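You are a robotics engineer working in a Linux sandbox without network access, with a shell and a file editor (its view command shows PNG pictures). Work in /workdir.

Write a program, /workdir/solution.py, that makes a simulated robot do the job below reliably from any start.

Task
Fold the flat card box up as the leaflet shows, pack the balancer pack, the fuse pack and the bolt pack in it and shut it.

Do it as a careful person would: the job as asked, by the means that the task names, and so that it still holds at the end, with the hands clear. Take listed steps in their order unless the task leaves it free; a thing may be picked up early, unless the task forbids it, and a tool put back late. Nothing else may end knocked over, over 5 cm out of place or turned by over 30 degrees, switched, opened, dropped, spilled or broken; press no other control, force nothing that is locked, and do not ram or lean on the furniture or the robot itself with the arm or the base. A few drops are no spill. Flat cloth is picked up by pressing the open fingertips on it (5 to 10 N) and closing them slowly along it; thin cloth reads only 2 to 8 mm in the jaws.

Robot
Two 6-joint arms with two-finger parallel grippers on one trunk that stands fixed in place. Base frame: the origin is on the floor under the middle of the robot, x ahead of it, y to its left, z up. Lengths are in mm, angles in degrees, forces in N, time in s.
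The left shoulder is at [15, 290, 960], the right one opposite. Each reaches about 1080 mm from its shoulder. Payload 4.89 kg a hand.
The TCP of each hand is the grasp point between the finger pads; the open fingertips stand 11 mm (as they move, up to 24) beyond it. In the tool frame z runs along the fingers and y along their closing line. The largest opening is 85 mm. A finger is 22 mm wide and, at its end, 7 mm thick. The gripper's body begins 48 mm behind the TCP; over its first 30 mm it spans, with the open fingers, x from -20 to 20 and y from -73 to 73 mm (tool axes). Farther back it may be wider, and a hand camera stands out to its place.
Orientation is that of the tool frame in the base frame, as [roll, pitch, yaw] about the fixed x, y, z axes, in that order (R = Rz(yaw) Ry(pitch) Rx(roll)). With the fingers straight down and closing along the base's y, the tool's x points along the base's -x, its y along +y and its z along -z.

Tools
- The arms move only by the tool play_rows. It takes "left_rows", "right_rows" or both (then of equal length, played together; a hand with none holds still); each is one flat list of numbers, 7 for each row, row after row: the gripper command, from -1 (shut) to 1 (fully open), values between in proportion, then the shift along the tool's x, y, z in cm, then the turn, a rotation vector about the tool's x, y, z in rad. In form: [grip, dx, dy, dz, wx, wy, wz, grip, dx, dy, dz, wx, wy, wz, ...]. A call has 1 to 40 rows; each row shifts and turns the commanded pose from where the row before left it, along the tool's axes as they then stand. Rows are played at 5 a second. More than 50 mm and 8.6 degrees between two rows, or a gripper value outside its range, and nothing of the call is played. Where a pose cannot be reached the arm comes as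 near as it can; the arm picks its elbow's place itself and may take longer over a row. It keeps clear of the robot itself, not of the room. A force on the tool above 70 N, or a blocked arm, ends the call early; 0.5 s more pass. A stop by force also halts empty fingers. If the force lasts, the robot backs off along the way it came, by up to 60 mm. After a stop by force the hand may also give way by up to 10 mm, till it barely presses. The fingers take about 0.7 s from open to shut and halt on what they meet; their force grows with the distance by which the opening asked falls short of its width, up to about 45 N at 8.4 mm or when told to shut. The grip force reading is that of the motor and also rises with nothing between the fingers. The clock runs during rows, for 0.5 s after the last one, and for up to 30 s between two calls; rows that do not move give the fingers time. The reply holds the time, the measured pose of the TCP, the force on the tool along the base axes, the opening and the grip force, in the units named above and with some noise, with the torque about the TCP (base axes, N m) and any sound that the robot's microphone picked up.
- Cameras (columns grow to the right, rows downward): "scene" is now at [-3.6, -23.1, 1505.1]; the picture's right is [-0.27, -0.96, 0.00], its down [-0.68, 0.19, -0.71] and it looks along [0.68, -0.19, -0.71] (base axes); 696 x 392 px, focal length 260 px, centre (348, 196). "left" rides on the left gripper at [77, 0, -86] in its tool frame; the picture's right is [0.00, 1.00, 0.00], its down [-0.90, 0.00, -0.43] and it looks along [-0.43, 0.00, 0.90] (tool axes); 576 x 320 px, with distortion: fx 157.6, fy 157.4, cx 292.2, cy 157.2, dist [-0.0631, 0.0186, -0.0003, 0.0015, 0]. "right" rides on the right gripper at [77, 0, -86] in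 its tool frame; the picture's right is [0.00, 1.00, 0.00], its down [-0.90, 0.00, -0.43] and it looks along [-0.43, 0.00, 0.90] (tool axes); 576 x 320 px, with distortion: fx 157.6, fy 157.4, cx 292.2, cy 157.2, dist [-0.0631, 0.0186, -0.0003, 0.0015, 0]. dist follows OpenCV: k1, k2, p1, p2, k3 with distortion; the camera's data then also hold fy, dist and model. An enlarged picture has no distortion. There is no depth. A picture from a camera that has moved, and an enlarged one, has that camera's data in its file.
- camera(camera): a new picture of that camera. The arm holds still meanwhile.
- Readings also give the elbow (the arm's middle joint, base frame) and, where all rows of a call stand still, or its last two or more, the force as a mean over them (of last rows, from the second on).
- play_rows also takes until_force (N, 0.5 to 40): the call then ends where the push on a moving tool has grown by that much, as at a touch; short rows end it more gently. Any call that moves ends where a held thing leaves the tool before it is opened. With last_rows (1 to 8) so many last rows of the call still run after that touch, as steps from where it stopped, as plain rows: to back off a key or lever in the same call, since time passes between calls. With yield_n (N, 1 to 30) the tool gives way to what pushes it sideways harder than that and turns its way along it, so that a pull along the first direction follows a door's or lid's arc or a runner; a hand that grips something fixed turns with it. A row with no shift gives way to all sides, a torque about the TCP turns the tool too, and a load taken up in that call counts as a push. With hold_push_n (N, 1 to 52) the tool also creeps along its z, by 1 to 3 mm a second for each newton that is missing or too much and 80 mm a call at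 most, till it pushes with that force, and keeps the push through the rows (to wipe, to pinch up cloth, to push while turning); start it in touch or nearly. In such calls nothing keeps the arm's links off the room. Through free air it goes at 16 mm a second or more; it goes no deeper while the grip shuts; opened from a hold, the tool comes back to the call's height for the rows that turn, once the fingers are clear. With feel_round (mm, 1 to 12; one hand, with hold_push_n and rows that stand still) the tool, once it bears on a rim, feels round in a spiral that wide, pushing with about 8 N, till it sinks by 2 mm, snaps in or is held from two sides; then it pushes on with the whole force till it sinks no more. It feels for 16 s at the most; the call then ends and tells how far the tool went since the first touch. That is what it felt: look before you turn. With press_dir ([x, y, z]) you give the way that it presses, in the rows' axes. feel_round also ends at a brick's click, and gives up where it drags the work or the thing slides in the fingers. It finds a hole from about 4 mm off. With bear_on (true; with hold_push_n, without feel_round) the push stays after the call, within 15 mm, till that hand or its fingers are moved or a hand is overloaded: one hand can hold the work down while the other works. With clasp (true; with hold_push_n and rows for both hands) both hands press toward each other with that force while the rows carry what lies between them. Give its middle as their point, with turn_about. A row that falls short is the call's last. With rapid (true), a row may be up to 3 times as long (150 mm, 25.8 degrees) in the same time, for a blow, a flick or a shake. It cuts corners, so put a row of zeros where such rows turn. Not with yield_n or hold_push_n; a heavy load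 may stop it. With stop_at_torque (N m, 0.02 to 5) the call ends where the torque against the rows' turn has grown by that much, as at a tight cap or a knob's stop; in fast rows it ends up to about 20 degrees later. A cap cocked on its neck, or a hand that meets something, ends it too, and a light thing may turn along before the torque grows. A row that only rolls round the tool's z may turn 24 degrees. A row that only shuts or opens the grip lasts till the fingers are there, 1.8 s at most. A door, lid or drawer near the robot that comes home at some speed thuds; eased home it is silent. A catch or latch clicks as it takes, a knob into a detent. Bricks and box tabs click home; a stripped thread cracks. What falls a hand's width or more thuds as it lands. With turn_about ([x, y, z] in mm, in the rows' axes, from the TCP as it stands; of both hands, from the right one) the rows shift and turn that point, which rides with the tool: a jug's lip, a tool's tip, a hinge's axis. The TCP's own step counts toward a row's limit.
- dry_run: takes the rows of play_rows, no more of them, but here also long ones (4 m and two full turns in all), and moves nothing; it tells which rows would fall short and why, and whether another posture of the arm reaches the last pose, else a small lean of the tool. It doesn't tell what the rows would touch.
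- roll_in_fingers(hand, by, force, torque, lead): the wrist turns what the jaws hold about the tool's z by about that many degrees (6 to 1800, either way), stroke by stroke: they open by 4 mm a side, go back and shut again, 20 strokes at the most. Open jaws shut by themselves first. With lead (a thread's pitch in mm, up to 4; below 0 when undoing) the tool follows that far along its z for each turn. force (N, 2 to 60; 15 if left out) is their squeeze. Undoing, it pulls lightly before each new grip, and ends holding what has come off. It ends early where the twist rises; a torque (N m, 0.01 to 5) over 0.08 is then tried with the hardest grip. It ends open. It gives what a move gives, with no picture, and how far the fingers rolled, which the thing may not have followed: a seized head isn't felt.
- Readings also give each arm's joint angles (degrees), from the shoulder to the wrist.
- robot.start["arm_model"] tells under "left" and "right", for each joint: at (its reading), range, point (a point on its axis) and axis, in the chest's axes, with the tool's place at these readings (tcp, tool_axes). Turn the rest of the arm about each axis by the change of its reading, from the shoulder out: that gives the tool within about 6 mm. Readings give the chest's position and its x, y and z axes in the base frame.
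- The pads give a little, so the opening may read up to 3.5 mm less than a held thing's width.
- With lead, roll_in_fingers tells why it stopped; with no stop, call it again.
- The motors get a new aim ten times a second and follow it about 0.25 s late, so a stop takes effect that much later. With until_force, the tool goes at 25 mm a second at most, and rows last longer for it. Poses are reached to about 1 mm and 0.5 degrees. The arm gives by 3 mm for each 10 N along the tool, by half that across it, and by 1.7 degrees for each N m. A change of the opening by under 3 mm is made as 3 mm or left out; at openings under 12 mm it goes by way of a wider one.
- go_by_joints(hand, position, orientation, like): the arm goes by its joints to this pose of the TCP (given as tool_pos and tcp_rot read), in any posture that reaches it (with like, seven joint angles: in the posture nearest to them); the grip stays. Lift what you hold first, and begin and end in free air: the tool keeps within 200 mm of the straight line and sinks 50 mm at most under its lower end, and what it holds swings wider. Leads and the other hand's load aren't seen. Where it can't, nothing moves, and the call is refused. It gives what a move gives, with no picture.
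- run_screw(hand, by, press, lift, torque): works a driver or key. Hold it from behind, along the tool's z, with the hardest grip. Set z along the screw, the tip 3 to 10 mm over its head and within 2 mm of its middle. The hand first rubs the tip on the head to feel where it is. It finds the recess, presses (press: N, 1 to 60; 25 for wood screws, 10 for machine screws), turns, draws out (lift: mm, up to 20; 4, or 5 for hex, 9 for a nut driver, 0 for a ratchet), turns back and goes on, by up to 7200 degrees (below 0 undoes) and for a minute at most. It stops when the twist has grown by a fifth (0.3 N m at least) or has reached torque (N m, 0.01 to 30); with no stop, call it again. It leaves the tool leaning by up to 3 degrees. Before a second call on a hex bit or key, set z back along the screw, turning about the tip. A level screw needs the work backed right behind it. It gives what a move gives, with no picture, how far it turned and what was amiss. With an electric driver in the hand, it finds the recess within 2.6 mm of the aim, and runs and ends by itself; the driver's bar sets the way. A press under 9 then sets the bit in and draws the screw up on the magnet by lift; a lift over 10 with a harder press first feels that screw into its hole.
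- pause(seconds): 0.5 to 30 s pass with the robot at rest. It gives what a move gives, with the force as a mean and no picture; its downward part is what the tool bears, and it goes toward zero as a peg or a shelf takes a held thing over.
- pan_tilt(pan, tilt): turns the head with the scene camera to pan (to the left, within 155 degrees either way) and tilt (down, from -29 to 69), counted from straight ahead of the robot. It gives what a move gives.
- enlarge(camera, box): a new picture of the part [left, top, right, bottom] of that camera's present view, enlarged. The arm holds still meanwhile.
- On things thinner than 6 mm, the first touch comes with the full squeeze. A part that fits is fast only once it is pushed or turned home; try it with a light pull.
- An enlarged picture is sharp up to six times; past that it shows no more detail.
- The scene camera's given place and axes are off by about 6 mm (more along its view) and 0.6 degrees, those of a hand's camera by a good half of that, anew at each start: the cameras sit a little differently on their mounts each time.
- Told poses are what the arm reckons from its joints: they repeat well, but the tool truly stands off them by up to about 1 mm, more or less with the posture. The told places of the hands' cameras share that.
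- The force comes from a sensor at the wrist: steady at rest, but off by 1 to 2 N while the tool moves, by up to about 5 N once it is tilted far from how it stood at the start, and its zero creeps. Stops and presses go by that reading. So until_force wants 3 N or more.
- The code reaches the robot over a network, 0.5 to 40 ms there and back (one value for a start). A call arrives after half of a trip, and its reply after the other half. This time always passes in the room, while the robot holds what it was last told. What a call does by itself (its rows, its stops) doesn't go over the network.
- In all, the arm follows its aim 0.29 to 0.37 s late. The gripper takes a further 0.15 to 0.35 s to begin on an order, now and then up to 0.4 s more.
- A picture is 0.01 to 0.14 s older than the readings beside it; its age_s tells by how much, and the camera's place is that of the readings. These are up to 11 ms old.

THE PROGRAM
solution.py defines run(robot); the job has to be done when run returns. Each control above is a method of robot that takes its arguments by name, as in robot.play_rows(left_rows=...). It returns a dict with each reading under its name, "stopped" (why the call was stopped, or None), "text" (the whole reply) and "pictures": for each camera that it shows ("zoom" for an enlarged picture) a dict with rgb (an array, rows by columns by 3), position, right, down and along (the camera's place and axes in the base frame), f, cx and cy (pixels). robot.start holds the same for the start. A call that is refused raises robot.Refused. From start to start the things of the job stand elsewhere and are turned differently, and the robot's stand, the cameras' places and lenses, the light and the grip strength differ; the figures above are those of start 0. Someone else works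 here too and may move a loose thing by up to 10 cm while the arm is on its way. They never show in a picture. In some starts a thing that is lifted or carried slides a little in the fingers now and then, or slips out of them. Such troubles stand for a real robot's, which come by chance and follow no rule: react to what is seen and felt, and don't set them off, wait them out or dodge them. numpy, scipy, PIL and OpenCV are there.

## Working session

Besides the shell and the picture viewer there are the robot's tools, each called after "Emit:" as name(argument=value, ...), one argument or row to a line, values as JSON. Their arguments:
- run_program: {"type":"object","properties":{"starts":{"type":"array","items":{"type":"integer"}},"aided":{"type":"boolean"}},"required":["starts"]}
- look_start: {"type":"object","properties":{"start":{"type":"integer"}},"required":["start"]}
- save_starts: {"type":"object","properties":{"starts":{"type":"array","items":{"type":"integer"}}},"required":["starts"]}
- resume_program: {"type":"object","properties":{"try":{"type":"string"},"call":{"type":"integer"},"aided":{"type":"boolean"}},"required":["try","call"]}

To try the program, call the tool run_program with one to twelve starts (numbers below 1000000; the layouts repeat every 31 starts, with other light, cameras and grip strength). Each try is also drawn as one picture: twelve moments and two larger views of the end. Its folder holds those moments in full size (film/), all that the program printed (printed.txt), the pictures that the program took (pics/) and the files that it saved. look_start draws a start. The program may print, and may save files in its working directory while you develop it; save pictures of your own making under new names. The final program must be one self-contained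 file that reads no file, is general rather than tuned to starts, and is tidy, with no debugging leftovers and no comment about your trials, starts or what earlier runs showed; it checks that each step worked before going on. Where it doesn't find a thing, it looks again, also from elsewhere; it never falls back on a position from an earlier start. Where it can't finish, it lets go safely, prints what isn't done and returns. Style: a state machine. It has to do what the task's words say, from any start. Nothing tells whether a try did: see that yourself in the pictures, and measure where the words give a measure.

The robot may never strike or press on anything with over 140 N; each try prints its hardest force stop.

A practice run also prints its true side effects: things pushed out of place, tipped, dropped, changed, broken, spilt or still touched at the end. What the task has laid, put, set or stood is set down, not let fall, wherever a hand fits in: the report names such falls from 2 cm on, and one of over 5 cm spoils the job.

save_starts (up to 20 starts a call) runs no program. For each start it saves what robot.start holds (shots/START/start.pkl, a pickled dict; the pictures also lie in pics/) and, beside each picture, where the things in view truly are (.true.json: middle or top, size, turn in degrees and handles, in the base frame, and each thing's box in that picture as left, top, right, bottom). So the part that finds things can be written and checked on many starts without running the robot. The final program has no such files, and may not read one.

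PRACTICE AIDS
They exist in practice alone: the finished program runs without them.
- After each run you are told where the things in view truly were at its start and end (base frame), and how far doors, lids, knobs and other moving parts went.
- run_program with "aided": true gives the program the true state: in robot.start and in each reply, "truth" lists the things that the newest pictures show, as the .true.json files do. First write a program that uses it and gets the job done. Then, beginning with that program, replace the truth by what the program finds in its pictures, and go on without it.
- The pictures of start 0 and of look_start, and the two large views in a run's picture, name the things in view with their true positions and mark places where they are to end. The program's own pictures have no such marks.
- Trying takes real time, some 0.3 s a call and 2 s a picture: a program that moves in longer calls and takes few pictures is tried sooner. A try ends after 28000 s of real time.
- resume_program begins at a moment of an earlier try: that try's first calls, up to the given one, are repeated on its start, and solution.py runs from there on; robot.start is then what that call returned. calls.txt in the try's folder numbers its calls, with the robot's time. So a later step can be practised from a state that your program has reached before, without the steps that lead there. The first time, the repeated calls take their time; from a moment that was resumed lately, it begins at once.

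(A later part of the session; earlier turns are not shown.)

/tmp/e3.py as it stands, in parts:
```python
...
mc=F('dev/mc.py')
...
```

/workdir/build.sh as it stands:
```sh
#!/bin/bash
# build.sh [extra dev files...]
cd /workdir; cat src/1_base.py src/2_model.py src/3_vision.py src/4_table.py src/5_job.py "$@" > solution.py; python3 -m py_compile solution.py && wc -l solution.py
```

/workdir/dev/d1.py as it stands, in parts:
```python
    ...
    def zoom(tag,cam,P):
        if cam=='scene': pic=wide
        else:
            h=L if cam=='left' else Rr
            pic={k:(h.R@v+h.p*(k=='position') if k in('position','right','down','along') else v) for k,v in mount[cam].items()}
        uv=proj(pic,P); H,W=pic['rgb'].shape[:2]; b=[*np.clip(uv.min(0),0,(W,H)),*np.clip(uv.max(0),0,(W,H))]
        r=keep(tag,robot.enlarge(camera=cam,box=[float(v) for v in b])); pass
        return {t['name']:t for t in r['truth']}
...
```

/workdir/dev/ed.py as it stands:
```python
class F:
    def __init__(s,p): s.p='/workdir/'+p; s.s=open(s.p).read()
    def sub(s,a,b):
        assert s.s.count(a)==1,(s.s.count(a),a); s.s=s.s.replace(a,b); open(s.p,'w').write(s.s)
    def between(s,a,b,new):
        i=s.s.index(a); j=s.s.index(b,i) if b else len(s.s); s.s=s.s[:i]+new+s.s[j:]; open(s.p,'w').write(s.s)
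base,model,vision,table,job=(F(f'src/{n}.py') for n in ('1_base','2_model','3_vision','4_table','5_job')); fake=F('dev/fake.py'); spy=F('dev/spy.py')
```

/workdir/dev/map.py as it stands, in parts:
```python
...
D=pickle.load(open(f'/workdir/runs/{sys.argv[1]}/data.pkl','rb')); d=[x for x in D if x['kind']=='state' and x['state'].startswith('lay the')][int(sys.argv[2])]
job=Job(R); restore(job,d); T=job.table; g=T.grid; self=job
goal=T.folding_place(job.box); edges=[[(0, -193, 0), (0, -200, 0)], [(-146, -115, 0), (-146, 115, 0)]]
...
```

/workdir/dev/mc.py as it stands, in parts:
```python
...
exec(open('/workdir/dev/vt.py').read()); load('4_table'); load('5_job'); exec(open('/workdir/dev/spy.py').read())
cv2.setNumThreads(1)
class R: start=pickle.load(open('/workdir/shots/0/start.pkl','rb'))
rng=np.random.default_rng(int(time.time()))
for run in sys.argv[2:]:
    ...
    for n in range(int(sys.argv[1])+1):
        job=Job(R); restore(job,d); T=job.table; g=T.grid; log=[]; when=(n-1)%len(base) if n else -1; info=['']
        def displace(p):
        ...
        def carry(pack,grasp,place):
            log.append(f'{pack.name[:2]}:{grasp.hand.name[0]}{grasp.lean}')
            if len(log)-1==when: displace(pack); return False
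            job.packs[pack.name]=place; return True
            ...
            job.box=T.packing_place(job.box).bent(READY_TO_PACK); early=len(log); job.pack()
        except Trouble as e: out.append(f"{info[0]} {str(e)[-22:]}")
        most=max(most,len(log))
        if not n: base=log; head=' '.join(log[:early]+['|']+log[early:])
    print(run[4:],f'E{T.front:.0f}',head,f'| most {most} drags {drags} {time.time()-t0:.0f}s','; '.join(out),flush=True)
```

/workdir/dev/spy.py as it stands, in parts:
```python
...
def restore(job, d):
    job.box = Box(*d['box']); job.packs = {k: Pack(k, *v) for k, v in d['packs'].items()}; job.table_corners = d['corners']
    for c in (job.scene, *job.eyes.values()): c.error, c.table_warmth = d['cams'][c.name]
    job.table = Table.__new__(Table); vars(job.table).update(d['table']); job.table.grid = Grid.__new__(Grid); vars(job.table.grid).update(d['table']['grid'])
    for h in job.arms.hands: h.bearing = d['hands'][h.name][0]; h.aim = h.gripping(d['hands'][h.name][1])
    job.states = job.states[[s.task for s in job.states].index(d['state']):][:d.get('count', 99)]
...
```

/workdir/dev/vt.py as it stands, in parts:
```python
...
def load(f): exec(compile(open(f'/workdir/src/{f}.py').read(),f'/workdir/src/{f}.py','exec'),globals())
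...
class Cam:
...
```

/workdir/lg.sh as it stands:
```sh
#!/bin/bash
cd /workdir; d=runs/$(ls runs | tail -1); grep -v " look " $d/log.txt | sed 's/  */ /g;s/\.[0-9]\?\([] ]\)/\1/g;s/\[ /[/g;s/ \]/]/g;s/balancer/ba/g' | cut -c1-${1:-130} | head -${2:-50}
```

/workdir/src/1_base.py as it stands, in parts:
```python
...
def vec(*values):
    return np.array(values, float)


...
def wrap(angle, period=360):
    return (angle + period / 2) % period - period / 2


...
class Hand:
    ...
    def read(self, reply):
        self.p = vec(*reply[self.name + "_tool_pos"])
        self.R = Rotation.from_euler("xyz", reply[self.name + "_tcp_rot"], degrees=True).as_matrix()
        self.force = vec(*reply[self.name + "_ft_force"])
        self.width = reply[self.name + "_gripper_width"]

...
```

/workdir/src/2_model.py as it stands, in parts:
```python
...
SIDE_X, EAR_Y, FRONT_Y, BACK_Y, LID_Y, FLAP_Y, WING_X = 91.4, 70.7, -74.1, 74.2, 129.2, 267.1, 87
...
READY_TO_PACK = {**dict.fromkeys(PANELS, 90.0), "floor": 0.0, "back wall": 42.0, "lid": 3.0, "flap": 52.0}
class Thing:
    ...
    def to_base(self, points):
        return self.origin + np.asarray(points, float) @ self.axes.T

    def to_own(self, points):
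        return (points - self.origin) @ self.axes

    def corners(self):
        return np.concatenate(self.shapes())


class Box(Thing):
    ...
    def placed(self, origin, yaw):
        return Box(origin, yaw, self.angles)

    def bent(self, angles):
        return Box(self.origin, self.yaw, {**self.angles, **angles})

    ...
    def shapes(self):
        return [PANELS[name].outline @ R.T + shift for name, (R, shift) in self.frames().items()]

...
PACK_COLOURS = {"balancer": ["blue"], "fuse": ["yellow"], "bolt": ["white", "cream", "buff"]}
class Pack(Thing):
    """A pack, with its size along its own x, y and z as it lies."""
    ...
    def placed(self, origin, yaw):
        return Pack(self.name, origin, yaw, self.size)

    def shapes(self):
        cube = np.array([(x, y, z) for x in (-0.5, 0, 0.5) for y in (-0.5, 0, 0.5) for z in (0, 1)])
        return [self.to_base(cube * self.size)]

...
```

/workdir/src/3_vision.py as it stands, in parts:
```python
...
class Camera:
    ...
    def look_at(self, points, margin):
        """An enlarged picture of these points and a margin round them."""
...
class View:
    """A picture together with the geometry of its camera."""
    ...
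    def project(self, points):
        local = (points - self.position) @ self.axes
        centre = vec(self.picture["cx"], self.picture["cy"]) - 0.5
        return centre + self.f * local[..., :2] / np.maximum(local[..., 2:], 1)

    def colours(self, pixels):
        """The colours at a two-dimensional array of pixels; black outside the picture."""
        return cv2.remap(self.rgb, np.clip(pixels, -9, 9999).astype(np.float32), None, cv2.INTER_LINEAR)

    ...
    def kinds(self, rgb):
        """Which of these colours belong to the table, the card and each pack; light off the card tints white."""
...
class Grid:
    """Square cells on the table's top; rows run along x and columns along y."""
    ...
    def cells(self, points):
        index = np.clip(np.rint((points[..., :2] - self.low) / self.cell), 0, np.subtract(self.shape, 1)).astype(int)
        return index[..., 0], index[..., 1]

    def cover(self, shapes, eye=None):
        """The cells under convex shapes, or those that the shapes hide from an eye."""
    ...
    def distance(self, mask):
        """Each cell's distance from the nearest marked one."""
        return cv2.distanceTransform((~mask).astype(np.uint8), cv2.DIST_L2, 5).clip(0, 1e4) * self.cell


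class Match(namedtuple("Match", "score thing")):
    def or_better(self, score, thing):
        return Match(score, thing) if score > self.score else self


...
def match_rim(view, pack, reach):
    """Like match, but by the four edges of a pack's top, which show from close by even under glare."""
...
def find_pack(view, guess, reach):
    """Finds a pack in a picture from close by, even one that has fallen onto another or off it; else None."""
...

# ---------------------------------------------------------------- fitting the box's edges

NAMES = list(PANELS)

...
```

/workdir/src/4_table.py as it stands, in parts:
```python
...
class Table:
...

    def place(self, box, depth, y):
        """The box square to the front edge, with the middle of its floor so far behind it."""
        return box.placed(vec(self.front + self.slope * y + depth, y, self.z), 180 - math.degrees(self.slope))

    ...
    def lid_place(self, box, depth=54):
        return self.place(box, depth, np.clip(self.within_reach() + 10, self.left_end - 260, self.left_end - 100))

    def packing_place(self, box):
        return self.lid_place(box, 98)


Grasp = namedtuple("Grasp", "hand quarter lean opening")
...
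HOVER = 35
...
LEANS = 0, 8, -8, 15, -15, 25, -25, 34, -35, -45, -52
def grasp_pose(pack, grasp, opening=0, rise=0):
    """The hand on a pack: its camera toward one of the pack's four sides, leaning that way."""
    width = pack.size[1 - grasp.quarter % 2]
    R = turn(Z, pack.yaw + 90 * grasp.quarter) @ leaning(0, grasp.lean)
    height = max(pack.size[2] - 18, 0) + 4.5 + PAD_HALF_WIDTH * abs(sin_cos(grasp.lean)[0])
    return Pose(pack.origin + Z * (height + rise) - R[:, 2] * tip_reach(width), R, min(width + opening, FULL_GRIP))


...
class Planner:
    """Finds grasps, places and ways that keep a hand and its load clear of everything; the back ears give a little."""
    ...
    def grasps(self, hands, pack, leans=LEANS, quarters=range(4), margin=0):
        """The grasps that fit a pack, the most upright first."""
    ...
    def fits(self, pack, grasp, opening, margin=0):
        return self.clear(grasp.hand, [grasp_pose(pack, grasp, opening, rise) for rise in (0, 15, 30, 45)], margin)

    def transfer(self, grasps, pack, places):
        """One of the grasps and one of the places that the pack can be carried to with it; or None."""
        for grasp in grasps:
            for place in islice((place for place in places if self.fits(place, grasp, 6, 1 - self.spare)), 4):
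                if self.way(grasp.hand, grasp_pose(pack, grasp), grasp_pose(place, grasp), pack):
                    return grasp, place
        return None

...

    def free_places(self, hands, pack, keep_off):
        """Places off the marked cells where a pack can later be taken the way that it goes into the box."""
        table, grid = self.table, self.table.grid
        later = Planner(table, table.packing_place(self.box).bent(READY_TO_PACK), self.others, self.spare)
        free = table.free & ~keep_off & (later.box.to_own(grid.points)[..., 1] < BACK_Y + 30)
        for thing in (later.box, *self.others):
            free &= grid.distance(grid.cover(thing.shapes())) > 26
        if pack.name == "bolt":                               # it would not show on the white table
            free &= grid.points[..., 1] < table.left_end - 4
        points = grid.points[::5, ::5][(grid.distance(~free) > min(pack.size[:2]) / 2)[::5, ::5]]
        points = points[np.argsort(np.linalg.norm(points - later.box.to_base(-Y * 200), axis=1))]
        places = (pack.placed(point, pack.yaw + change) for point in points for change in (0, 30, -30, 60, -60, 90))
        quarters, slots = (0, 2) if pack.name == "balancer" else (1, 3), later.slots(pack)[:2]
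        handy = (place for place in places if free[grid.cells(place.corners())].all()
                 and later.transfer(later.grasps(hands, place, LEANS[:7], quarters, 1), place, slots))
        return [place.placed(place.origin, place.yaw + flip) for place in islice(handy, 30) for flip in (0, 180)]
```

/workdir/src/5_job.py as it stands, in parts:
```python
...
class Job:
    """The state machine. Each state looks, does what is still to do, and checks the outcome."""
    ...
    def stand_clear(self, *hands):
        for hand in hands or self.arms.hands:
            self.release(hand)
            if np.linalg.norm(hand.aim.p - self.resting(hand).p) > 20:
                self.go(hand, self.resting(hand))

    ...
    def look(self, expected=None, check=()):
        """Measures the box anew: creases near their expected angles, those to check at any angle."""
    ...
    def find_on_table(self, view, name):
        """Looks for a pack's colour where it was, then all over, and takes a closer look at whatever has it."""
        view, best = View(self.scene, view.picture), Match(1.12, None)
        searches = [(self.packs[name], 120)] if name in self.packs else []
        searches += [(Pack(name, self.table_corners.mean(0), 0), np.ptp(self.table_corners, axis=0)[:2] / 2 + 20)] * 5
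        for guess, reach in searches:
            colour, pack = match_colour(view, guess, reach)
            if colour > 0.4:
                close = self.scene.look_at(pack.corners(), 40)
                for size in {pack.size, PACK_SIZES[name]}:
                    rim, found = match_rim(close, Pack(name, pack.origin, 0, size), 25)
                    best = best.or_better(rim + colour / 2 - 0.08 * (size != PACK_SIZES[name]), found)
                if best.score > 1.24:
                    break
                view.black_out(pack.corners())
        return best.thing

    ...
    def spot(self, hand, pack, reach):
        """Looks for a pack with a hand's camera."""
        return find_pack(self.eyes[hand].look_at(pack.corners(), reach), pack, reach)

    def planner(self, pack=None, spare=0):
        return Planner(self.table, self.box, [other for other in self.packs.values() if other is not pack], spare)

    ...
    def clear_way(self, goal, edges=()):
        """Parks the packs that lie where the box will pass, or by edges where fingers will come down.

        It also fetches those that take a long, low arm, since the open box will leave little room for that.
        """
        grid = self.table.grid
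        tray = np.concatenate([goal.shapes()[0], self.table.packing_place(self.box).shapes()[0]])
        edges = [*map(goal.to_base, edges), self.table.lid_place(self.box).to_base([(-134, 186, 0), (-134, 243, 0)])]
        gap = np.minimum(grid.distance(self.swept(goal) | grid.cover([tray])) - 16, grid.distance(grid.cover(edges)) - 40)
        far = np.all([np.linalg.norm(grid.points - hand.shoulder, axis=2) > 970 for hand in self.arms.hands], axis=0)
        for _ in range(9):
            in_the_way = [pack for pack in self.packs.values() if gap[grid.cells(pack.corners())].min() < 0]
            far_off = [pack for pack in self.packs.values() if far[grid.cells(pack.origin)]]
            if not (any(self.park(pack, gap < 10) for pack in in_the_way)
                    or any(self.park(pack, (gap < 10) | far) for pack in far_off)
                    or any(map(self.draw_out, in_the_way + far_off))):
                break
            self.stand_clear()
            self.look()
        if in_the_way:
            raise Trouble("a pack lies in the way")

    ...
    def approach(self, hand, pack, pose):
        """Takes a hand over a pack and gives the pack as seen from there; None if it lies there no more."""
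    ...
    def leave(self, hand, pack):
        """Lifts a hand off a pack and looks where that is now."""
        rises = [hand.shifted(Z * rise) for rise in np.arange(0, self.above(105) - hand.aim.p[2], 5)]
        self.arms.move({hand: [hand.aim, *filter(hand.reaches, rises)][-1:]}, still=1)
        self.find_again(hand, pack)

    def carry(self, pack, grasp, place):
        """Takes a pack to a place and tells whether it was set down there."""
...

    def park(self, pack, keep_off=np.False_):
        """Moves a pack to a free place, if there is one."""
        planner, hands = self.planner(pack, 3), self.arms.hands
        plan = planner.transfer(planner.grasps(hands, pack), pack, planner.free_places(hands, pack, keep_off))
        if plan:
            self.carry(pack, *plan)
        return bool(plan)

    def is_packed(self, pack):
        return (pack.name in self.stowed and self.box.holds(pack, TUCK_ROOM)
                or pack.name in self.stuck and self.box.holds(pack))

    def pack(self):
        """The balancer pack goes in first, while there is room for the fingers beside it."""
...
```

View /workdir/v/map.png

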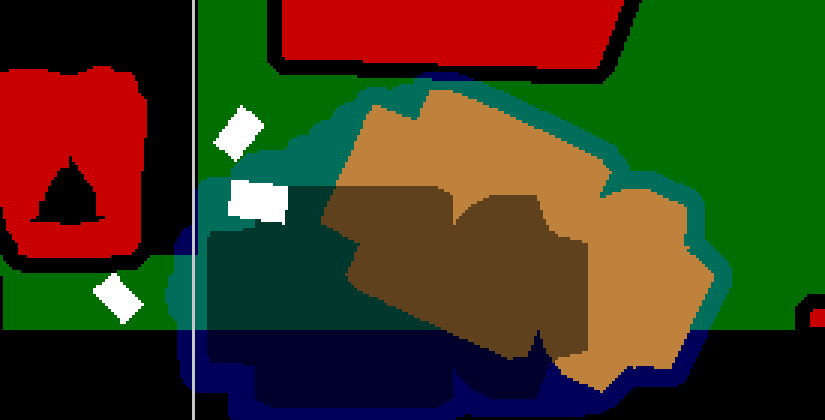

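```bash
cd /workdir && cat > /tmp/e.py <<'EOF'
exec(open('/workdir/dev/ed.py').read())
table.between('''    def free_places''',None,'''    def free_places(self, hands, pack, keep_off, anywhere=False):
        """Free places off the marked cells; unless any will do, only those from which a pack can go into its slot."""
        table, grid = self.table, self.table.grid
        later = Planner(table, table.packing_place(self.box).bent(READY_TO_PACK), self.others, self.spare)
        free = table.free & ~keep_off & (later.box.to_own(grid.points)[..., 1] < BACK_Y + 30)
        for thing in (later.box, *self.others):
            free &= grid.distance(grid.cover(thing.shapes())) > 26
        if pack.name == "bolt":                               # it would not show on the white table
            free &= grid.points[..., 1] < table.left_end - 4
        some = np.s_[::3, ::3] if anywhere else np.s_[::5, ::5]
        points = grid.points[some][grid.distance(~free)[some] > min(pack.size[:2]) / 2]
        points = points[np.argsort(np.linalg.norm(points - later.box.to_base(-Y * 200), axis=1))]
        places = (pack.placed(point, pack.yaw + change) for point in points for change in (0, 30, -30, 60, -60, 90))
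        quarters, slots = (0, 2) if pack.name == "balancer" else (1, 3), later.slots(pack)[:2]
        good = (place for place in places if free[grid.cells(place.corners())].all()
                and (anywhere or later.transfer(later.grasps(hands, place, LEANS[:7], quarters, 1), place, slots)))
        return [place.placed(place.origin, place.yaw + flip)
                for place in islice(good, 400 if anywhere else 30) for flip in (0, 180)]
''')
job.sub('''                    or any(map(self.draw_out, in_the_way + far_off))):''','''                    or any(map(self.draw_out, in_the_way + far_off))
                    or any(self.park(pack, gap < 6, anywhere=True) for pack in in_the_way)):''')
job.sub('def park(self, pack, keep_off=np.False_):','def park(self, pack, keep_off=np.False_, anywhere=False):')
job.sub('planner.free_places(hands, pack, keep_off))','planner.free_places(hands, pack, keep_off, anywhere))')
m=F('dev/mc.py')
m.sub("job=Job(R); restore(job,d); T=job.table;","job=Job(R); restore(job,copy.deepcopy(d)); T=job.table; T.front+=rng.uniform(-3,4)*(n>0); T.left_end+=rng.uniform(-4,4)*(n>0);")
m.sub("cv2.setNumThreads(1)","cv2.setNumThreads(1); import copy,os")
m.sub("default_rng(int(time.time()))","default_rng(int(time.time())+os.getpid())")
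m.sub("when=(n-1)%len(base) if n else -1","when=(n-1)%min(len(base),4) if n else -1")
EOF
python3 /tmp/e.py
export OMP_NUM_THREADS=1; (timeout 570 python3 dev/mc.py 8 073_start713008 > /tmp/a.txt 2>&1 & timeout 570 python3 dev/mc.py 8 073_start713008 > /tmp/b.txt 2>&1; wait); cat /tmp/a.txt /tmp/b.txt | cut -c1-600
```

```text
start713008 E722 fu:r0 bo:r25 ba:r8 | ba:l8 fu:l0 | most 8 drags 0 208s   gets at the bolt pack
start713008 E723 fu:r0 bo:r25 ba:r8 | ba:l8 fu:l0 | most 8 drags 0 196s   gets at the bolt pack;   gets at the bolt pack; ba@2 [ 846. -131.] d838 g14  gets at the bolt pack
```

```bash
cd /workdir && python3 - <<'EOF'
s=open('dev/mc.py').read()
s=s.replace('''        except Trouble as e: out.append''','''        except Trouble as e:
            if os.environ.get('WHY'):
                H=job.arms.hands
                for p in job.packs.values():
                    pl=job.planner(p,3); print(p.name,p.origin.round(),round(p.yaw),job.box.to_own(p.origin).round())
                    if not job.is_packed(p):
                        allslots=Planner(T,job.box,[job.packs['balancer']],3)
                        for x in pl.grasps(H,p): print('   ',x.hand.name,x[1:],[(int(job.box.to_own(q.origin)[0]),bool(allslots.transfer([x],p,[q]))) for q in allslots.slots(p) if allslots.fits(q,x,6,-2)])
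            out.append''')
open('dev/mc.py','w').write(s)
EOF
OMP_NUM_THREADS=1 WHY=1 python3 dev/mc.py 0 073_start713008 | cut -c1-200;  export OMP_NUM_THREADS=1; python3 - <<'EOF'
import json,glob
for n in range(31):
    d=json.load(open(f'/workdir/shots/{n}/pics/000_scene.true.json')); d=d if isinstance(d,list) else d.get('things',d)
    t=[x for x in d if 'folded red' in str(x.get('name'))]
    print(n,[round(v) for v in (t[0].get('middle') or t[0].get('centre'))[:2]] if t else None,end='; ')
EOF
```

```text
balancer [ 818. -112.  744.] 90 [-0.  1.  3.]
fuse [ 766. -112.  744.] 270 [52.  1.  3.]
bolt [994. -68. 741.] 142 [-176.  -43.    0.]
    right (3, -25, 24) [(52, True)]
    left (2, -45, 9) []
start713008 E720 fu:r0 bo:r25 ba:r8 | ba:l8 fu:l0 | most 5 drags 0 15s   gets at the bolt pack
0 [790, 253]; 1 [890, 203]; 2 None; 3 None; 4 [840, 253]; 5 [890, 253]; 6 [890, 203]; 7 [790, 253]; 8 [940, 153]; 9 None; 10 [890, 253]; 11 None; 12 [840, 203]; 13 [890, 153]; 14 [790, 153]; 15 [840, 153]; 16 [840, 253]; 17 [840, 203]; 18 [840, 253]; 19 [890, 253]; 20 [890, 253]; 21 [890, 253]; 22 [890, 253]; 23 [890, 253]; 24 [890, 203]; 25 [890, 203]; 26 [890, 203]; 27 [790, 253]; 28 [890, 253]; 29 [790, 253]; 30 [790, 253]; 
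```

```bash
cd /workdir && cat res.py | head -30; cat > /tmp/w.py <<'EOF'
def lay_out(self):
    self.look()
    pack=self.packs['bolt']; pl=self.planner(pack,3); H=self.arms.hands
    places=[pack.placed(vec(772,y,pack.origin[2]),pack.yaw+c) for y in (70,90,50) for c in (0,30,-30,60,-60,90,180)]
    g,place=pl.transfer(pl.grasps(H,pack),pack,places)
    self.find_again=lambda h,p:self.spot(h,p,40)
    self.carry(pack,g,place); self.packs['bolt']=place
    for hand,q in ((self.right,1),(self.left,1),(self.left,3)):
        gs=list(islice(self.planner(place,3).grasps([hand],place,quarters=[q]),1))
        if gs: self.approach(hand,place,grasp_pose(place,gs[0],gs[0].opening,HOVER)); self.packs['bolt']=place; self.leave(hand,place)
    self.stand_clear(); self.scene.look_at(place.corners(),40)
Job.lay_out=lay_out
EOF
grep "== lay" runs/073_start713008/log.txt | head -1
```

```text
# res.py RUN CALL [count] [extra.py]: builds solution.py that resumes RUN's job at the state that began at CALL (or the last one before it)
import sys,glob,pickle,base64,zlib,subprocess
d=sorted(glob.glob(f'/workdir/runs/{sys.argv[1]}*'))[-1]; call=int(sys.argv[2])
D=pickle.load(open(d+'/data.pkl','rb')); st=dict([x for x in D if x['kind']=='state' and x['call']<=call][-1])
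if st['call']!=call:
    st['box']=([st['box']]+[x['after'] for x in D if x['kind']=='look' and st['call']<x['call']<=call])[-1]; st['call']=call
if len(sys.argv)>3: st['count']=int(sys.argv[3])
open('/tmp/resume.py','w').write('import zlib,base64\nRESUME=pickle.loads(zlib.decompress(base64.b64decode(%r)))\n'%base64.b64encode(zlib.compress(pickle.dumps(st))).decode())
subprocess.run(['/workdir/build.sh','dev/spy.py','/tmp/resume.py',*sys.argv[4:]]); print(d,st['state'],call)
22 == lay the flat box along the table's edge  t=30
```

```bash
cd /workdir && python3 res.py 073_start713008 22 1 /tmp/w.py
```

```text
1912 solution.py
/workdir/runs/073_start713008 lay the flat box along the table's edge 22
```

Emit:
resume_program(
  try="073_start713008",
  call=22,
  aided=true,
)

```text
start 713008: the program ran to its end; ended at 85 s after 31 calls; force stops 0; side effects: none; picture: runs/074_start713008/film.png
truly, at the start (base frame, mm): flat card box middle [874.0, -387.0, 741.0], turned 156.0 degrees; balancer pack middle [903.0, -93.0, 749.0], turned 82.0 degrees; flat card box inside top [873.0, -388.0, 743.0], turned 156.0 degrees; fuse pack middle [802.0, -168.0, 748.0], turned -167.0 degrees; bolt pack middle [797.0, -70.0, 748.0], turned 141.0 degrees; flat card box right back ear middle [724.0, -429.0, 741.0], turned to 0.0 degrees (shut 90.0, open 0.0); flat card box right lid wing middle [693.0, -526.0, 741.0], turned to 0.0 degrees (shut 90.0, open 0.0); flat card box right side middle [765.0, -338.0, 741.0], turned to -0.0 degrees (shut 90.0, open 0.0); flat card box back wall middle [832.0, -480.0, 741.0], turned to -0.0 degrees (shut 90.0, open 0.0); flat card box lid middle [792.0, -568.0, 741.0], turned to -0.0 degrees (shut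 90.0, open 0.0); flat card box right front ear middle [806.0, -247.0, 741.0], turned to -0.0 degrees (shut 90.0, open 0.0); flat card box lid flap middle [755.0, -651.0, 741.0], turned to 0.0 degrees (shut 90.0, open 0.0); flat card box front wall middle [915.0, -294.0, 741.0], turned to -0.0 degrees (shut 90.0, open 0.0); folded red t-shirt middle [940.0, 153.0, 771.0], turned -89.0 degrees
truly, at the end (base frame, mm): flat card box middle [874.0, -387.0, 742.0], turned 156.0 degrees; balancer pack middle [903.0, -93.0, 749.0], turned 82.0 degrees; flat card box inside top [873.0, -388.0, 743.0], turned 156.0 degrees; fuse pack middle [802.0, -168.0, 748.0], turned -167.0 degrees; bolt pack middle [823.0, -86.0, 748.0], turned 141.0 degrees; flat card box right lid wing middle [693.0, -526.0, 742.0], turned to 0.0 degrees (shut 90.0, open 0.0); flat card box right back ear middle [724.0, -429.0, 742.0], turned to -0.0 degrees (shut 90.0, open 0.0)
truly, parts that move: flat card box right back ear turns from 90 (shut) to 0 (open) degrees: 0 at the start, 0 to 0 on the way, -0 at the end; flat card box right lid wing turns from 90 (shut) to 0 (open) degrees: 0 at the start, 0 to 0 on the way, 0 at the end; flat card box right side turns from 90 (shut) to 0 (open) degrees: -0 at the start, -0 to -0 on the way, -0 at the end; flat card box back wall turns from 90 (shut) to 0 (open) degrees: -0 at the start, -0 to -0 on the way, -0 at the end; flat card box lid turns from 90 (shut) to 0 (open) degrees: -0 at the start, -0 to -0 on the way, 0 at the end; flat card box right front ear turns from 90 (shut) to 0 (open) degrees: -0 at the start, -0 to -0 on the way, -0 at the end; flat card box lid flap turns from 90 (shut) to 0 (open) degrees: 0 at the start, 0 to 0 on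 the way, -0 at the end; flat card box front wall turns from 90 (shut) to 0 (open) degrees: -0 at the start, -0 to -0 on the way, 0 at the end
The box is folded, packed and shut.
```

```bash
cd /workdir && cp final_v1.py solution.py; ./lg.sh 170 30; r=$(ls -d runs/* | tail -1); python3 - $r <<'EOF'
import glob,sys
from PIL import Image
fs=sorted(glob.glob(sys.argv[1]+'/pics/*zoom.png'))[-8:]
M=Image.new('RGB',(1040,400))
for i,f in enumerate(fs):
    im=Image.open(f); im.thumbnail((260,200)); M.paste(im,(i%4*260,i//4*200))
M.save('v/white.png')
EOF
```

```text
25 == lay the flat box along the table's edge t=0
26 carry bolt [798 -70 740] 142 err [1 -0 0] 1 left (0, 0, 24) -> [772 70 740] 142
29 spot left bolt [827 -90 740] 140 err [4 -4 0] -1 r0.59 r0.68 r0.67 c0.93
31 spot left bolt [825 -88 740] 142 err [2 -2 0] 1 r0.94
36 spot right NONE, guess bolt [772 70 740] 142 err [-51 156 0] 1 r0.38 r0.38 r0.36 c0.48
38 spot right NONE, guess bolt [772 70 740] 142 err [-51 156 0] 1 r0.36 r0.56 r0.34 c0.53
43 spot left NONE, guess bolt [772 70 740] 142 err [-51 156 0] 1 r0.27 r0.41 r0.27 c0.45
45 spot left NONE, guess bolt [772 70 740] 142 err [-51 156 0] 1 r0.32 r0.53 r0.30 c0.47
48 spot left NONE, guess bolt [772 70 740] 142 err [-51 156 0] 1 r0.30 r0.29 r0.26 c0.39
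50 spot left NONE, guess bolt [772 70 740] 142 err [-51 156 0] 1 r0.28 r0.39 r0.29 c0.44
53 == end t=85 cpu=6
```

View /workdir/v/white.png

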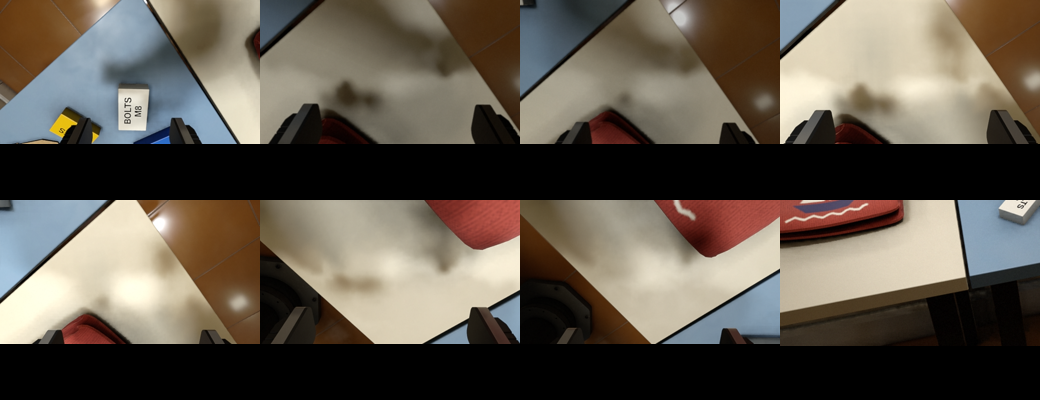

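```bash
cd /workdir && cat > /tmp/w.py <<'EOF'
def lay_out(self):
    self.look()
    for _ in range(3):
        pack=self.packs['bolt']; pl=self.planner(pack,3); H=self.arms.hands
        places=[pack.placed(vec(772,y,pack.origin[2]),pack.yaw+c) for y in (70,90,50) for c in (0,30,-30,60,-60,90,180)]
        g,place=pl.transfer(pl.grasps(H,pack),pack,places)
        def fa(h,p): self.packs['bolt']=self.spot(h,p,40) or p
        self.find_again=fa
        if self.carry(pack,g,place): break
    self.packs['bolt']=place
    for hand,q in ((self.right,1),(self.left,1),(self.left,3)):
        gs=list(islice(self.planner(place,3).grasps([hand],place,quarters=[q]),1))
        if gs: self.approach(hand,place,grasp_pose(place,gs[0],gs[0].opening,HOVER)); self.packs['bolt']=place; self.leave(hand,place); self.packs['bolt']=place
    self.stand_clear(); self.scene.look_at(place.corners(),40)
Job.lay_out=lay_out
EOF
python3 res.py 073_start713008 22 1 /tmp/w.py
```

```text
1915 solution.py
/workdir/runs/073_start713008 lay the flat box along the table's edge 22
```

Emit:
resume_program(
  try="073_start713008",
  call=22,
  aided=true,
)

```text
start 713008: the program ran to its end; ended at 105 s after 43 calls; force stops 0; side effects: none; picture: runs/075_start713008/film.png
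truly, at the start (base frame, mm): flat card box middle [874.0, -387.0, 741.0], turned 156.0 degrees; balancer pack middle [903.0, -93.0, 749.0], turned 82.0 degrees; flat card box inside top [873.0, -388.0, 743.0], turned 156.0 degrees; fuse pack middle [802.0, -168.0, 748.0], turned -167.0 degrees; bolt pack middle [797.0, -70.0, 748.0], turned 141.0 degrees; flat card box right back ear middle [724.0, -429.0, 741.0], turned to 0.0 degrees (shut 90.0, open 0.0); flat card box right lid wing middle [693.0, -526.0, 741.0], turned to 0.0 degrees (shut 90.0, open 0.0); flat card box right side middle [765.0, -338.0, 741.0], turned to -0.0 degrees (shut 90.0, open 0.0); flat card box back wall middle [832.0, -480.0, 741.0], turned to -0.0 degrees (shut 90.0, open 0.0); flat card box lid middle [792.0, -568.0, 741.0], turned to -0.0 degrees (shut 90.0, open 0.0); flat card box right front ear middle [806.0, -247.0, 741.0], turned to -0.0 degrees (shut 90.0, open 0.0); flat card box lid flap middle [755.0, -651.0, 741.0], turned to 0.0 degrees (shut 90.0, open 0.0); flat card box front wall middle [915.0, -294.0, 741.0], turned to -0.0 degrees (shut 90.0, open 0.0); folded red t-shirt middle [940.0, 153.0, 771.0], turned -89.0 degrees
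truly, at the end (base frame, mm): flat card box middle [874.0, -387.0, 742.0], turned 156.0 degrees; balancer pack middle [903.0, -93.0, 749.0], turned 82.0 degrees; flat card box inside top [873.0, -388.0, 743.0], turned 156.0 degrees; fuse pack middle [802.0, -168.0, 748.0], turned -167.0 degrees; bolt pack middle [772.0, 70.0, 748.0], turned 142.0 degrees; flat card box right lid wing middle [693.0, -526.0, 742.0], turned to 0.0 degrees (shut 90.0, open 0.0); flat card box right back ear middle [724.0, -429.0, 742.0], turned to -0.0 degrees (shut 90.0, open 0.0)
truly, parts that move: flat card box right back ear turns from 90 (shut) to 0 (open) degrees: 0 at the start, 0 to 0 on the way, -0 at the end; flat card box right lid wing turns from 90 (shut) to 0 (open) degrees: 0 at the start, 0 to 0 on the way, 0 at the end; flat card box right side turns from 90 (shut) to 0 (open) degrees: -0 at the start, -0 to -0 on the way, -0 at the end; flat card box back wall turns from 90 (shut) to 0 (open) degrees: -0 at the start, -0 to -0 on the way, -0 at the end; flat card box lid turns from 90 (shut) to 0 (open) degrees: -0 at the start, -0 to -0 on the way, -0 at the end; flat card box right front ear turns from 90 (shut) to 0 (open) degrees: -0 at the start, -0 to -0 on the way, -0 at the end; flat card box lid flap turns from 90 (shut) to 0 (open) degrees: 0 at the start, 0 to 0 on the way, 0 at the end; flat card box front wall turns from 90 (shut) to 0 (open) degrees: -0 at the start, -0 to -0 on the way, 0 at the end
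The box is folded, packed and shut.
```

```bash
cd /workdir && cp final_v1.py solution.py; ./lg.sh 170 30 | tail -9; r=$(ls -d runs/* | tail -1); python3 - $r <<'EOF'
import glob,sys
from PIL import Image
fs=sorted(glob.glob(sys.argv[1]+'/pics/*zoom.png'))[-8:]
M=Image.new('RGB',(1200,340))
for i,f in enumerate(fs):
    im=Image.open(f); im.thumbnail((300,170)); M.paste(im,(i%4*300,i//4*170))
M.save('v/white.png')
EOF
```

```text
36 spot right bolt [823 -85 740] 140 err [0 0 0] -1 r1.00
45 spot right bolt [803 31 740] 0 (60, 17, 36) err [31 -39 10] 38 r0.65 r0.53 r0.51 c0.65
48 spot right NONE, guess bolt [772 70 740] 142 err [0 0 0] 0 r0.83 r0.64 r0.57 c0.54
50 spot right NONE, guess bolt [772 70 740] 142 err [0 0 0] 0 r0.77 r0.56 r0.52 c0.55
55 spot left NONE, guess bolt [772 70 740] 142 err [0 0 0] 0 r0.81 r0.59 r0.48 c0.43
57 spot left bolt [774 71 740] 142 err [2 1 0] 0 r0.95
60 spot left NONE, guess bolt [772 70 740] 142 err [0 0 0] 0 r0.65 r0.51 r0.46 c0.41
62 spot left NONE, guess bolt [772 70 740] 142 err [0 0 0] 0 r0.80 r0.48 r0.49 c0.45
65 == end t=105 cpu=6
```

View /workdir/v/white.png

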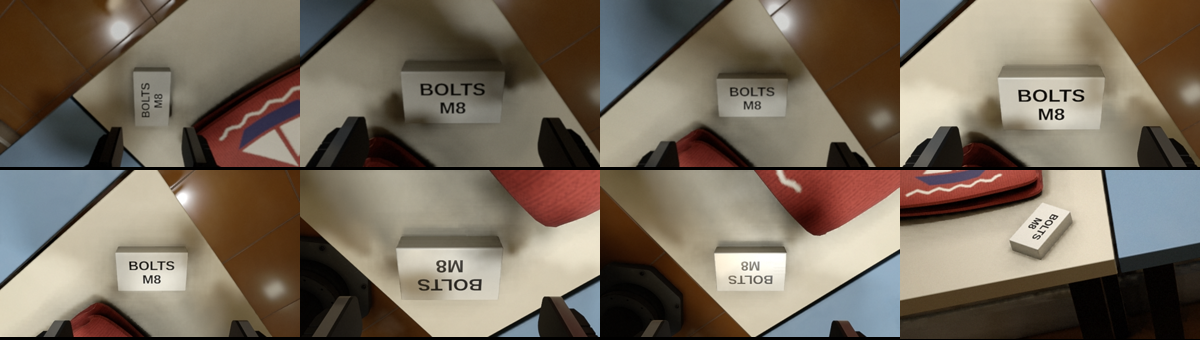

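```bash
cd /workdir; grep -n "kind='spot'\|'spot'" -B3 -A3 dev/spy.py | cut -c1-220 | head -30; grep -n "^def \|^class " dev/vt.py
```

```text
57-        return p and f'{p.name} {p.origin} {p.yaw:.0f} {p.size if p.size != PACK_SIZES[p.name] else ""}' + (f" err {p.origin + Z * p.size[2] / 2 - t['centre']} {wrap(p.yaw - t['yaw'], 180):.0f}" if t else '')
58-    def spotted(r, hand, pack, reach):
59-        S.say('  spot', hand.name, show(r) or ('NONE, guess ' + show(pack)), *scores); scores.clear()
60:        S.data.append(dict(kind='spot', call=S.n, pic=S.pic, error=job.eyes[hand].error.copy(), warmth=job.eyes[hand].table_warmth, guess=(pack.name, pack.origin, pack.yaw, pack.size), reach=reach, T=S.T, hand=(hand.p
61:    wrap_method('spot', spotted)
62-    scores = []
63-    for fn in ('match_colour', 'match_rim'):
64-        def g(*a, f=globals().setdefault('_' + fn, globals()[fn]), fn=fn, **k):
4:def load(f): exec(compile(open(f'/workdir/src/{f}.py').read(),f'/workdir/src/{f}.py','exec'),globals())
7:class Cam:
9:def draw(view,box,k=2):
13:def camof(p,hands):
17:def tile(ims,cols,path='/workdir/v/m.png'):
```

```bash
cd /workdir && cat > /tmp/e.py <<'EOF'
exec(open('/workdir/dev/ed.py').read())
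vision.between('''def shows_colour''','''def find_pack''','''def top_colours(view, pack):
    """The colours of a pack's top, as placed, one for each square millimetre."""
    half = vec(*pack.size) / 2
    return view.colours(view.project(pack.to_base(Grid(-half, half + 1, pack.size[2], 1).points)))


def shows_colour(view, pack):
    return view.kinds(top_colours(view, pack))[PACK_COLOURS[pack.name][-1]].mean() > 0.5


def shows_lettering(view, pack):
    """Whether dark print stands in the middle of a pack's top, as placed."""
    tone = np.log(top_colours(view, pack).mean(2) + 12)[2:-2, 2:-2]
    ink = cv2.morphologyEx(tone, cv2.MORPH_BLACKHAT, np.ones((5, 5), np.uint8)) > 0.15
    return ink.mean() > 0.08 and np.abs(np.argwhere(ink).mean(0) - (vec(*ink.shape) - 1) / 2).max() < 5


''')
EOF
python3 /tmp/e.py; sed -n 7,8p dev/vt.py; cat > dev/t_white.py <<'EOF'
exec(open('/workdir/dev/vt.py').read()); import glob
cv2.setNumThreads(1); n=0
for f in sorted(glob.glob('/workdir/runs/0[67]*/data.pkl')):
    for d in pickle.load(open(f,'rb')):
        if d['kind']!='spot' or d['guess'][0]!='bolt': continue
        c=Cam(); c.error=d['error']; c.table_warmth=d['warmth']; v=View(c,d['pic']); g=Pack(*d['guess']); t=d['T'].get('bolt pack')
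        for off,reach in ((0,d['reach']),(vec(70,0,0),40),(vec(0,-45,0),25)):
            s,p=match_rim(v,Pack('bolt',g.origin+off,0),reach)
            err=np.linalg.norm((p.origin-t['centre'])[:2]); ok=err<5 and abs(wrap(p.yaw-t['yaw'],180))<6; L=shows_lettering(v,p); C=shows_colour(v,p); n+=1
            if ('075' in f and ok) or (not ok and L and C and s>.45) or (ok and s<.84): print(f[14:28],d['call'],f'{s:.2f} err {err:.1f}',ok,L,C)
print(n)
EOF
OMP_NUM_THREADS=1 python3 dev/t_white.py | tail -32
```

```text
class Cam:
    def __init__(s,name): s.name=name; s.error=np.zeros(6); s.spread=vec(3,3,4,.4,.4,.4)*(2 if name=='scene' else 1); s.table_warmth=-.18Traceback (most recent call last):
  File "/workdir/dev/t_white.py", line 6, in <module>
    c=Cam(); c.error=d['error']; c.table_warmth=d['warmth']; v=View(c,d['pic']); g=Pack(*d['guess']); t=d['T'].get('bolt pack')
TypeError: Cam.__init__() missing 1 required positional argument: 'name'
```

```bash
cd /workdir && sed -i "s/c=Cam();/c=Cam('left');/" dev/t_white.py; OMP_NUM_THREADS=1 python3 dev/t_white.py | tail -32
```

```text
060_start39/da 56 0.51 err 20.4 False True True
061_start50/da 57 0.47 err 16.6 False True True
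068_start65/da 35 0.48 err 87.8 False True True
068_start81/da 64 0.52 err 13.7 False True True
068_start81/da 324 0.68 err 27.9 False True True
073_start71300 58 0.51 err 12.6 False True True
074_start71300 31 0.66 err 3.6 True True True
075_start71300 31 0.97 err 4.0 True True True
075_start71300 31 0.64 err 3.6 True True True
075_start71300 36 1.00 err 0.6 True True True
075_start71300 45 0.65 err 0.0 True True True
075_start71300 48 0.83 err 0.0 True True True
075_start71300 50 0.77 err 0.0 True True True
075_start71300 55 0.81 err 3.2 True True True
075_start71300 57 0.95 err 3.2 True True True
075_start71300 60 0.65 err 3.2 True True True
075_start71300 62 0.80 err 3.2 True True True
279
```

```bash
cd /workdir && cat > /tmp/e.py <<'EOF'
exec(open('/workdir/dev/ed.py').read())
vision.sub('''

# ---------------------------------------------------------------- fitting the box's edges''','''

def find_faint_pack(view, guess, reach):
    """Finds a pack on a top of its own colour, where its edges are faint and only its print stands out; else None."""
    score, pack = match_rim(view, Pack(guess.name, guess.origin, 0), reach)
    return pack if score > 0.55 and shows_lettering(view, pack) and shows_colour(view, pack) else None


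# ---------------------------------------------------------------- fitting the box's edges''')
table.sub('''    def place(self, box, depth, y):''','''    def blends_in(self, pack):
        """Whether this is the white pack, and on the white table."""
        return pack.name == "bolt" and pack.corners()[:, 1].max() > self.left_end + 8

    def place(self, box, depth, y):''')
table.sub('''        if pack.name == "bolt":                               # it would not show on the white table
            free &= grid.points[..., 1] < table.left_end - 4
''','')
table.sub('''        good = (place for place in places if free[grid.cells(place.corners())].all()''','''        good = (place for place in sorted(places, key=table.blends_in) if free[grid.cells(place.corners())].all()''')
table.sub('self.left_end + 8','self.left_end - 4')
job.sub('''        return find_pack(self.eyes[hand].look_at(pack.corners(), reach), pack, reach)
''','''        view = self.eyes[hand].look_at(pack.corners(), reach)
        found = find_pack(view, pack, reach)
        return find_faint_pack(view, pack, reach) if self.table.blends_in(found or pack) else found
''')
job.sub('''        view, best = View(self.scene, view.picture), Match(1.12, None)
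        searches = [(self.packs[name], 120)] if name in self.packs else []
''','''        view, best, last = View(self.scene, view.picture), Match(1.12, None), self.packs.get(name)
        if last and self.table and self.table.blends_in(last):
            best = best.or_better(1.24, find_faint_pack(self.scene.look_at(last.corners(), 110), last, 100))
        searches = [(last, 120)] if last else []
''')
EOF
python3 /tmp/e.py; grep -n "def find_on_table" -A22 src/5_job.py | tail -17
export OMP_NUM_THREADS=1; (timeout 570 python3 dev/mc.py 10 073_start713008 > /tmp/a.txt 2>&1 & timeout 570 python3 dev/mc.py 10 073_start713008 > /tmp/b.txt 2>&1; wait); cat /tmp/a.txt /tmp/b.txt | cut -c1-600
```

```text
219-        searches += [(Pack(name, self.table_corners.mean(0), 0), np.ptp(self.table_corners, axis=0)[:2] / 2 + 20)] * 5
220-        for guess, reach in searches:
221-            colour, pack = match_colour(view, guess, reach)
222-            if colour > 0.4:
223-                close = self.scene.look_at(pack.corners(), 40)
224-                for size in {pack.size, PACK_SIZES[name]}:
225-                    rim, found = match_rim(close, Pack(name, pack.origin, 0, size), 25)
226-                    best = best.or_better(rim + colour / 2 - 0.08 * (size != PACK_SIZES[name]), found)
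227-                if best.score > 1.24:
228-                    break
229-                view.black_out(pack.corners())
230-        return best.thing
231-
232-    def turn_head(self, pan):
233-        self.robot.pan_tilt(pan=pan, tilt=43)
234-        return self.scene.overview()
235-
start713008 E721 fu:r0 bo:l0 ba:r25 | ba:r25 fu:l0 bo:r8 | most 8 drags 0 245s fu@0 [ 762. -121.] d763 g13  gets at the bolt pack; ba@2 [966. -76.] d969 g88  gets at the bolt pack; bo@1 [ 796. -167.] d778 g12  gets at the bolt pack;   gets at the bolt pack
start713008 E718 fu:r0 bo:l0 ba:r25 | ba:r25 fu:l0 bo:r8 | most 8 drags 0 250s   gets at the bolt pack; bo@1 [ 799. -148.] d787 g28  gets at the bolt pack; fu@0 [ 759. -116.] d762 g13  gets at the bolt pack;   gets at the bolt pack
```

```bash
cd /workdir && cat > /tmp/e.py <<'EOF'
exec(open('/workdir/dev/ed.py').read())
job.sub('''            best = best.or_better(1.24, find_faint_pack(self.scene.look_at(last.corners(), 110), last, 100))
''','''            found = find_faint_pack(self.scene.look_at(last.corners(), 110), last, 100)
            if found:
                return found
''')
m=F('dev/mc.py')
m.sub("log.append(f'{pack.name[:2]}:{grasp.hand.name[0]}{grasp.lean}')","log.append(f'{pack.name[:2]}:{grasp.hand.name[0]}{grasp.lean}'+(f'>{place.origin[0]:.0f},{place.origin[1]:.0f}' if os.environ.get('WHY') else ''))")
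m.sub("                H=job.arms.hands\n","                H=job.arms.hands; print(*log,round(T.front))\n")
m.sub("for x in pl.grasps(H,p): print('   ',x.hand.name,x[1:],[(int(job.box.to_own(q.origin)[0]),bool(allslots.transfer([x],p,[q]))) for q in allslots.slots(p) if allslots.fits(q,x,6,-2)])",
 "print('   pick',*[f'{x.hand.name[0]}{x[1]},{x[2]}' for x in pl.grasps(H,p,quarters=(1,3))]); print('   slot',*[f'{job.box.to_own(q.origin)[0]:.0f}:{h.name[0]}{l}' for q in allslots.slots(p) for h in H for l in LEANS if allslots.fits(q,Grasp(h,1,l,9),6,-2)])")
EOF
python3 /tmp/e.py; export OMP_NUM_THREADS=1 WHY=1; (timeout 570 python3 dev/mc.py 3 073_start713008 > /tmp/a.txt 2>&1 & timeout 570 python3 dev/mc.py 3 073_start713008 > /tmp/b.txt 2>&1; wait); cat /tmp/a.txt /tmp/b.txt | cut -c1-260 | head -24
```

```text
fu:r0>774,92 fu:l0>774,92 bo:l0>774,192 ba:r25>986,-56 ba:r25>837,-107 fu:l15>769,-107 723
balancer [ 837. -107.  744.] 360 [-16.   1.   3.]
fuse [ 769. -107.  744.] 90 [52.  1.  3.]
bolt [774. 192. 741.] 112 [  48. -298.    0.]
   pick l1,0 l3,0 l1,8 l3,8 r1,8 l1,-8 l3,-8 l1,15 l3,15 r1,15 l1,-15 l3,-15 l1,25 r1,25 l3,-25 l1,34 r1,34 l3,-35 l3,-45 l3,-52
   slot 52:l0 52:l-8 52:l-15 52:l0 52:l8 52:l15 52:r0 52:r8 52:r-8 52:r15 52:r-15 52:r-25
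start713008 E717 fu:r0>774,92 bo:l0>774,192 ba:r25>1014,-108 | ba:r25>818,-112 fu:l0>766,-112 bo:r8>870,-112 | most 8 drags 0 84s fu@0 [ 762. -121.] d763 g14  gets at the bolt pack
start713008 E717 fu:r0>774,92 bo:l0>774,192 ba:r25>1014,-108 | ba:r25>818,-112 fu:l0>766,-112 bo:r8>870,-112 | most 8 drags 0 89s 
```

```bash
cd /workdir && cat > /tmp/e.py <<'EOF'
exec(open('/workdir/dev/ed.py').read())
table.sub('''        return self.lid_place(box, 98)
''','''        """All on the table; only where that is too far for the hands does one side stand out a little."""
        return self.lid_place(box, np.clip(795 - self.front, 74, 98))
''')
EOF
python3 /tmp/e.py; export OMP_NUM_THREADS=1 WHY=1; (timeout 570 python3 dev/mc.py 16 073_start713008 > /tmp/a.txt 2>&1 & timeout 570 python3 dev/mc.py 16 073_start713008 > /tmp/b.txt 2>&1; wait); cat /tmp/a.txt /tmp/b.txt | grep -v "^ \|^[a-z]* \[" | cut -c1-330 | head -24
```

```text
fu:r0>774,92 fu:r0>774,92 bo:l0>774,192 ba:r25>986,-56 ba:r25>812,-109 fu:l0>744,-109 722
bo:l0>774,92 fu:r8>774,192 ba:r25>1014,-108 ba:r25>795,-113 720
bo:l0>774,92 fu:r8>774,192 fu:l8>774,192 ba:r25>986,-56 ba:r25>812,-112 fu:l0>744,-112 722
start713008 E717 bo:l0>774,92 fu:r8>774,192 ba:r25>1014,-108 | ba:r25>795,-112 fu:l0>743,-112 bo:r0>847,-112 | most 8 drags 1 355s   gets at the bolt pack; ba@3 [1072.  -81.] d1067 g24 s at the balancer pack; fu@1 [ 825. -111.] d825 g18  gets at the bolt pack
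fu:r0>774,92 fu:l0>774,92 bo:l0>774,192 ba:r25>986,-56 ba:r25>812,-109 fu:l15>744,-109 722
start713008 E722 bo:l0>774,92 fu:r8>774,192 ba:r25>1014,-108 | ba:r25>795,-112 fu:l0>743,-112 bo:r0>847,-112 | most 8 drags 1 348s fu@0 [ 759. -121.] d760 g13  gets at the bolt pack
```

```bash
cd /workdir && cat > /tmp/e.py <<'EOF'
exec(open('/workdir/dev/ed.py').read())
table.sub('''        some = np.s_[::3, ::3] if anywhere else np.s_[::5, ::5]
        points = grid.points[some][grid.distance(~free)[some] > min(pack.size[:2]) / 2]
''','''        points = grid.points[::2, ::5][grid.distance(~free)[::2, ::5] > min(pack.size[:2]) / 2]
''')
table.sub('400 if anywhere else 30','400 if anywhere else 50')
EOF
python3 /tmp/e.py; export OMP_NUM_THREADS=1 WHY=1; (timeout 570 python3 dev/mc.py 12 073_start713008 > /tmp/a.txt 2>&1 & timeout 570 python3 dev/mc.py 12 073_start713008 > /tmp/b.txt 2>&1; wait); cat /tmp/a.txt /tmp/b.txt | grep -v "^ \|^[a-z]* \[" | cut -c1-330 | head -12
```

```text
(no output)
```

```bash
cd /workdir && export OMP_NUM_THREADS=1 WHY=1; timeout 500 python3 -m cProfile -s cumtime dev/mc.py 0 073_start713008 | grep "start713\|4_table\|1_base\|2_model" | head -14 | cut -c1-200
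```

```text
start713008 E720 bo:l0>774,92 fu:r8>766,172 ba:r25>1014,-108 | ba:r25>795,-112 fu:l25>847,-112 bo:l0>743,-112 | most 6 drags 0 89s 
     2258    0.013    0.000   87.765    0.039 4_table.py:140(transfer)
       10    0.004    0.000   86.929    8.693 4_table.py:176(free_places)
       93    0.030    0.000   86.707    0.932 4_table.py:187(<genexpr>)
   127087    0.308    0.000   86.076    0.001 4_table.py:137(fits)
     4558    0.148    0.000   81.257    0.018 4_table.py:126(grasps)
   508526    3.292    0.000   72.138    0.000 4_table.py:74(grasp_pose)
   511038    2.510    0.000   60.064    0.000 1_base.py:60(leaning)
   511038    2.051    0.000   35.824    0.000 1_base.py:53(tool_axes)
  2076638   11.042    0.000   29.928    0.000 1_base.py:46(turn)
  3358601    4.940    0.000   16.633    0.000 1_base.py:34(unit)
   127274    1.675    0.000   14.636    0.000 4_table.py:99(clear)
     2381    0.004    0.000    5.152    0.002 4_table.py:143(<genexpr>)
   281350    0.108    0.000    4.875    0.000 4_table.py:100(<genexpr>)
```

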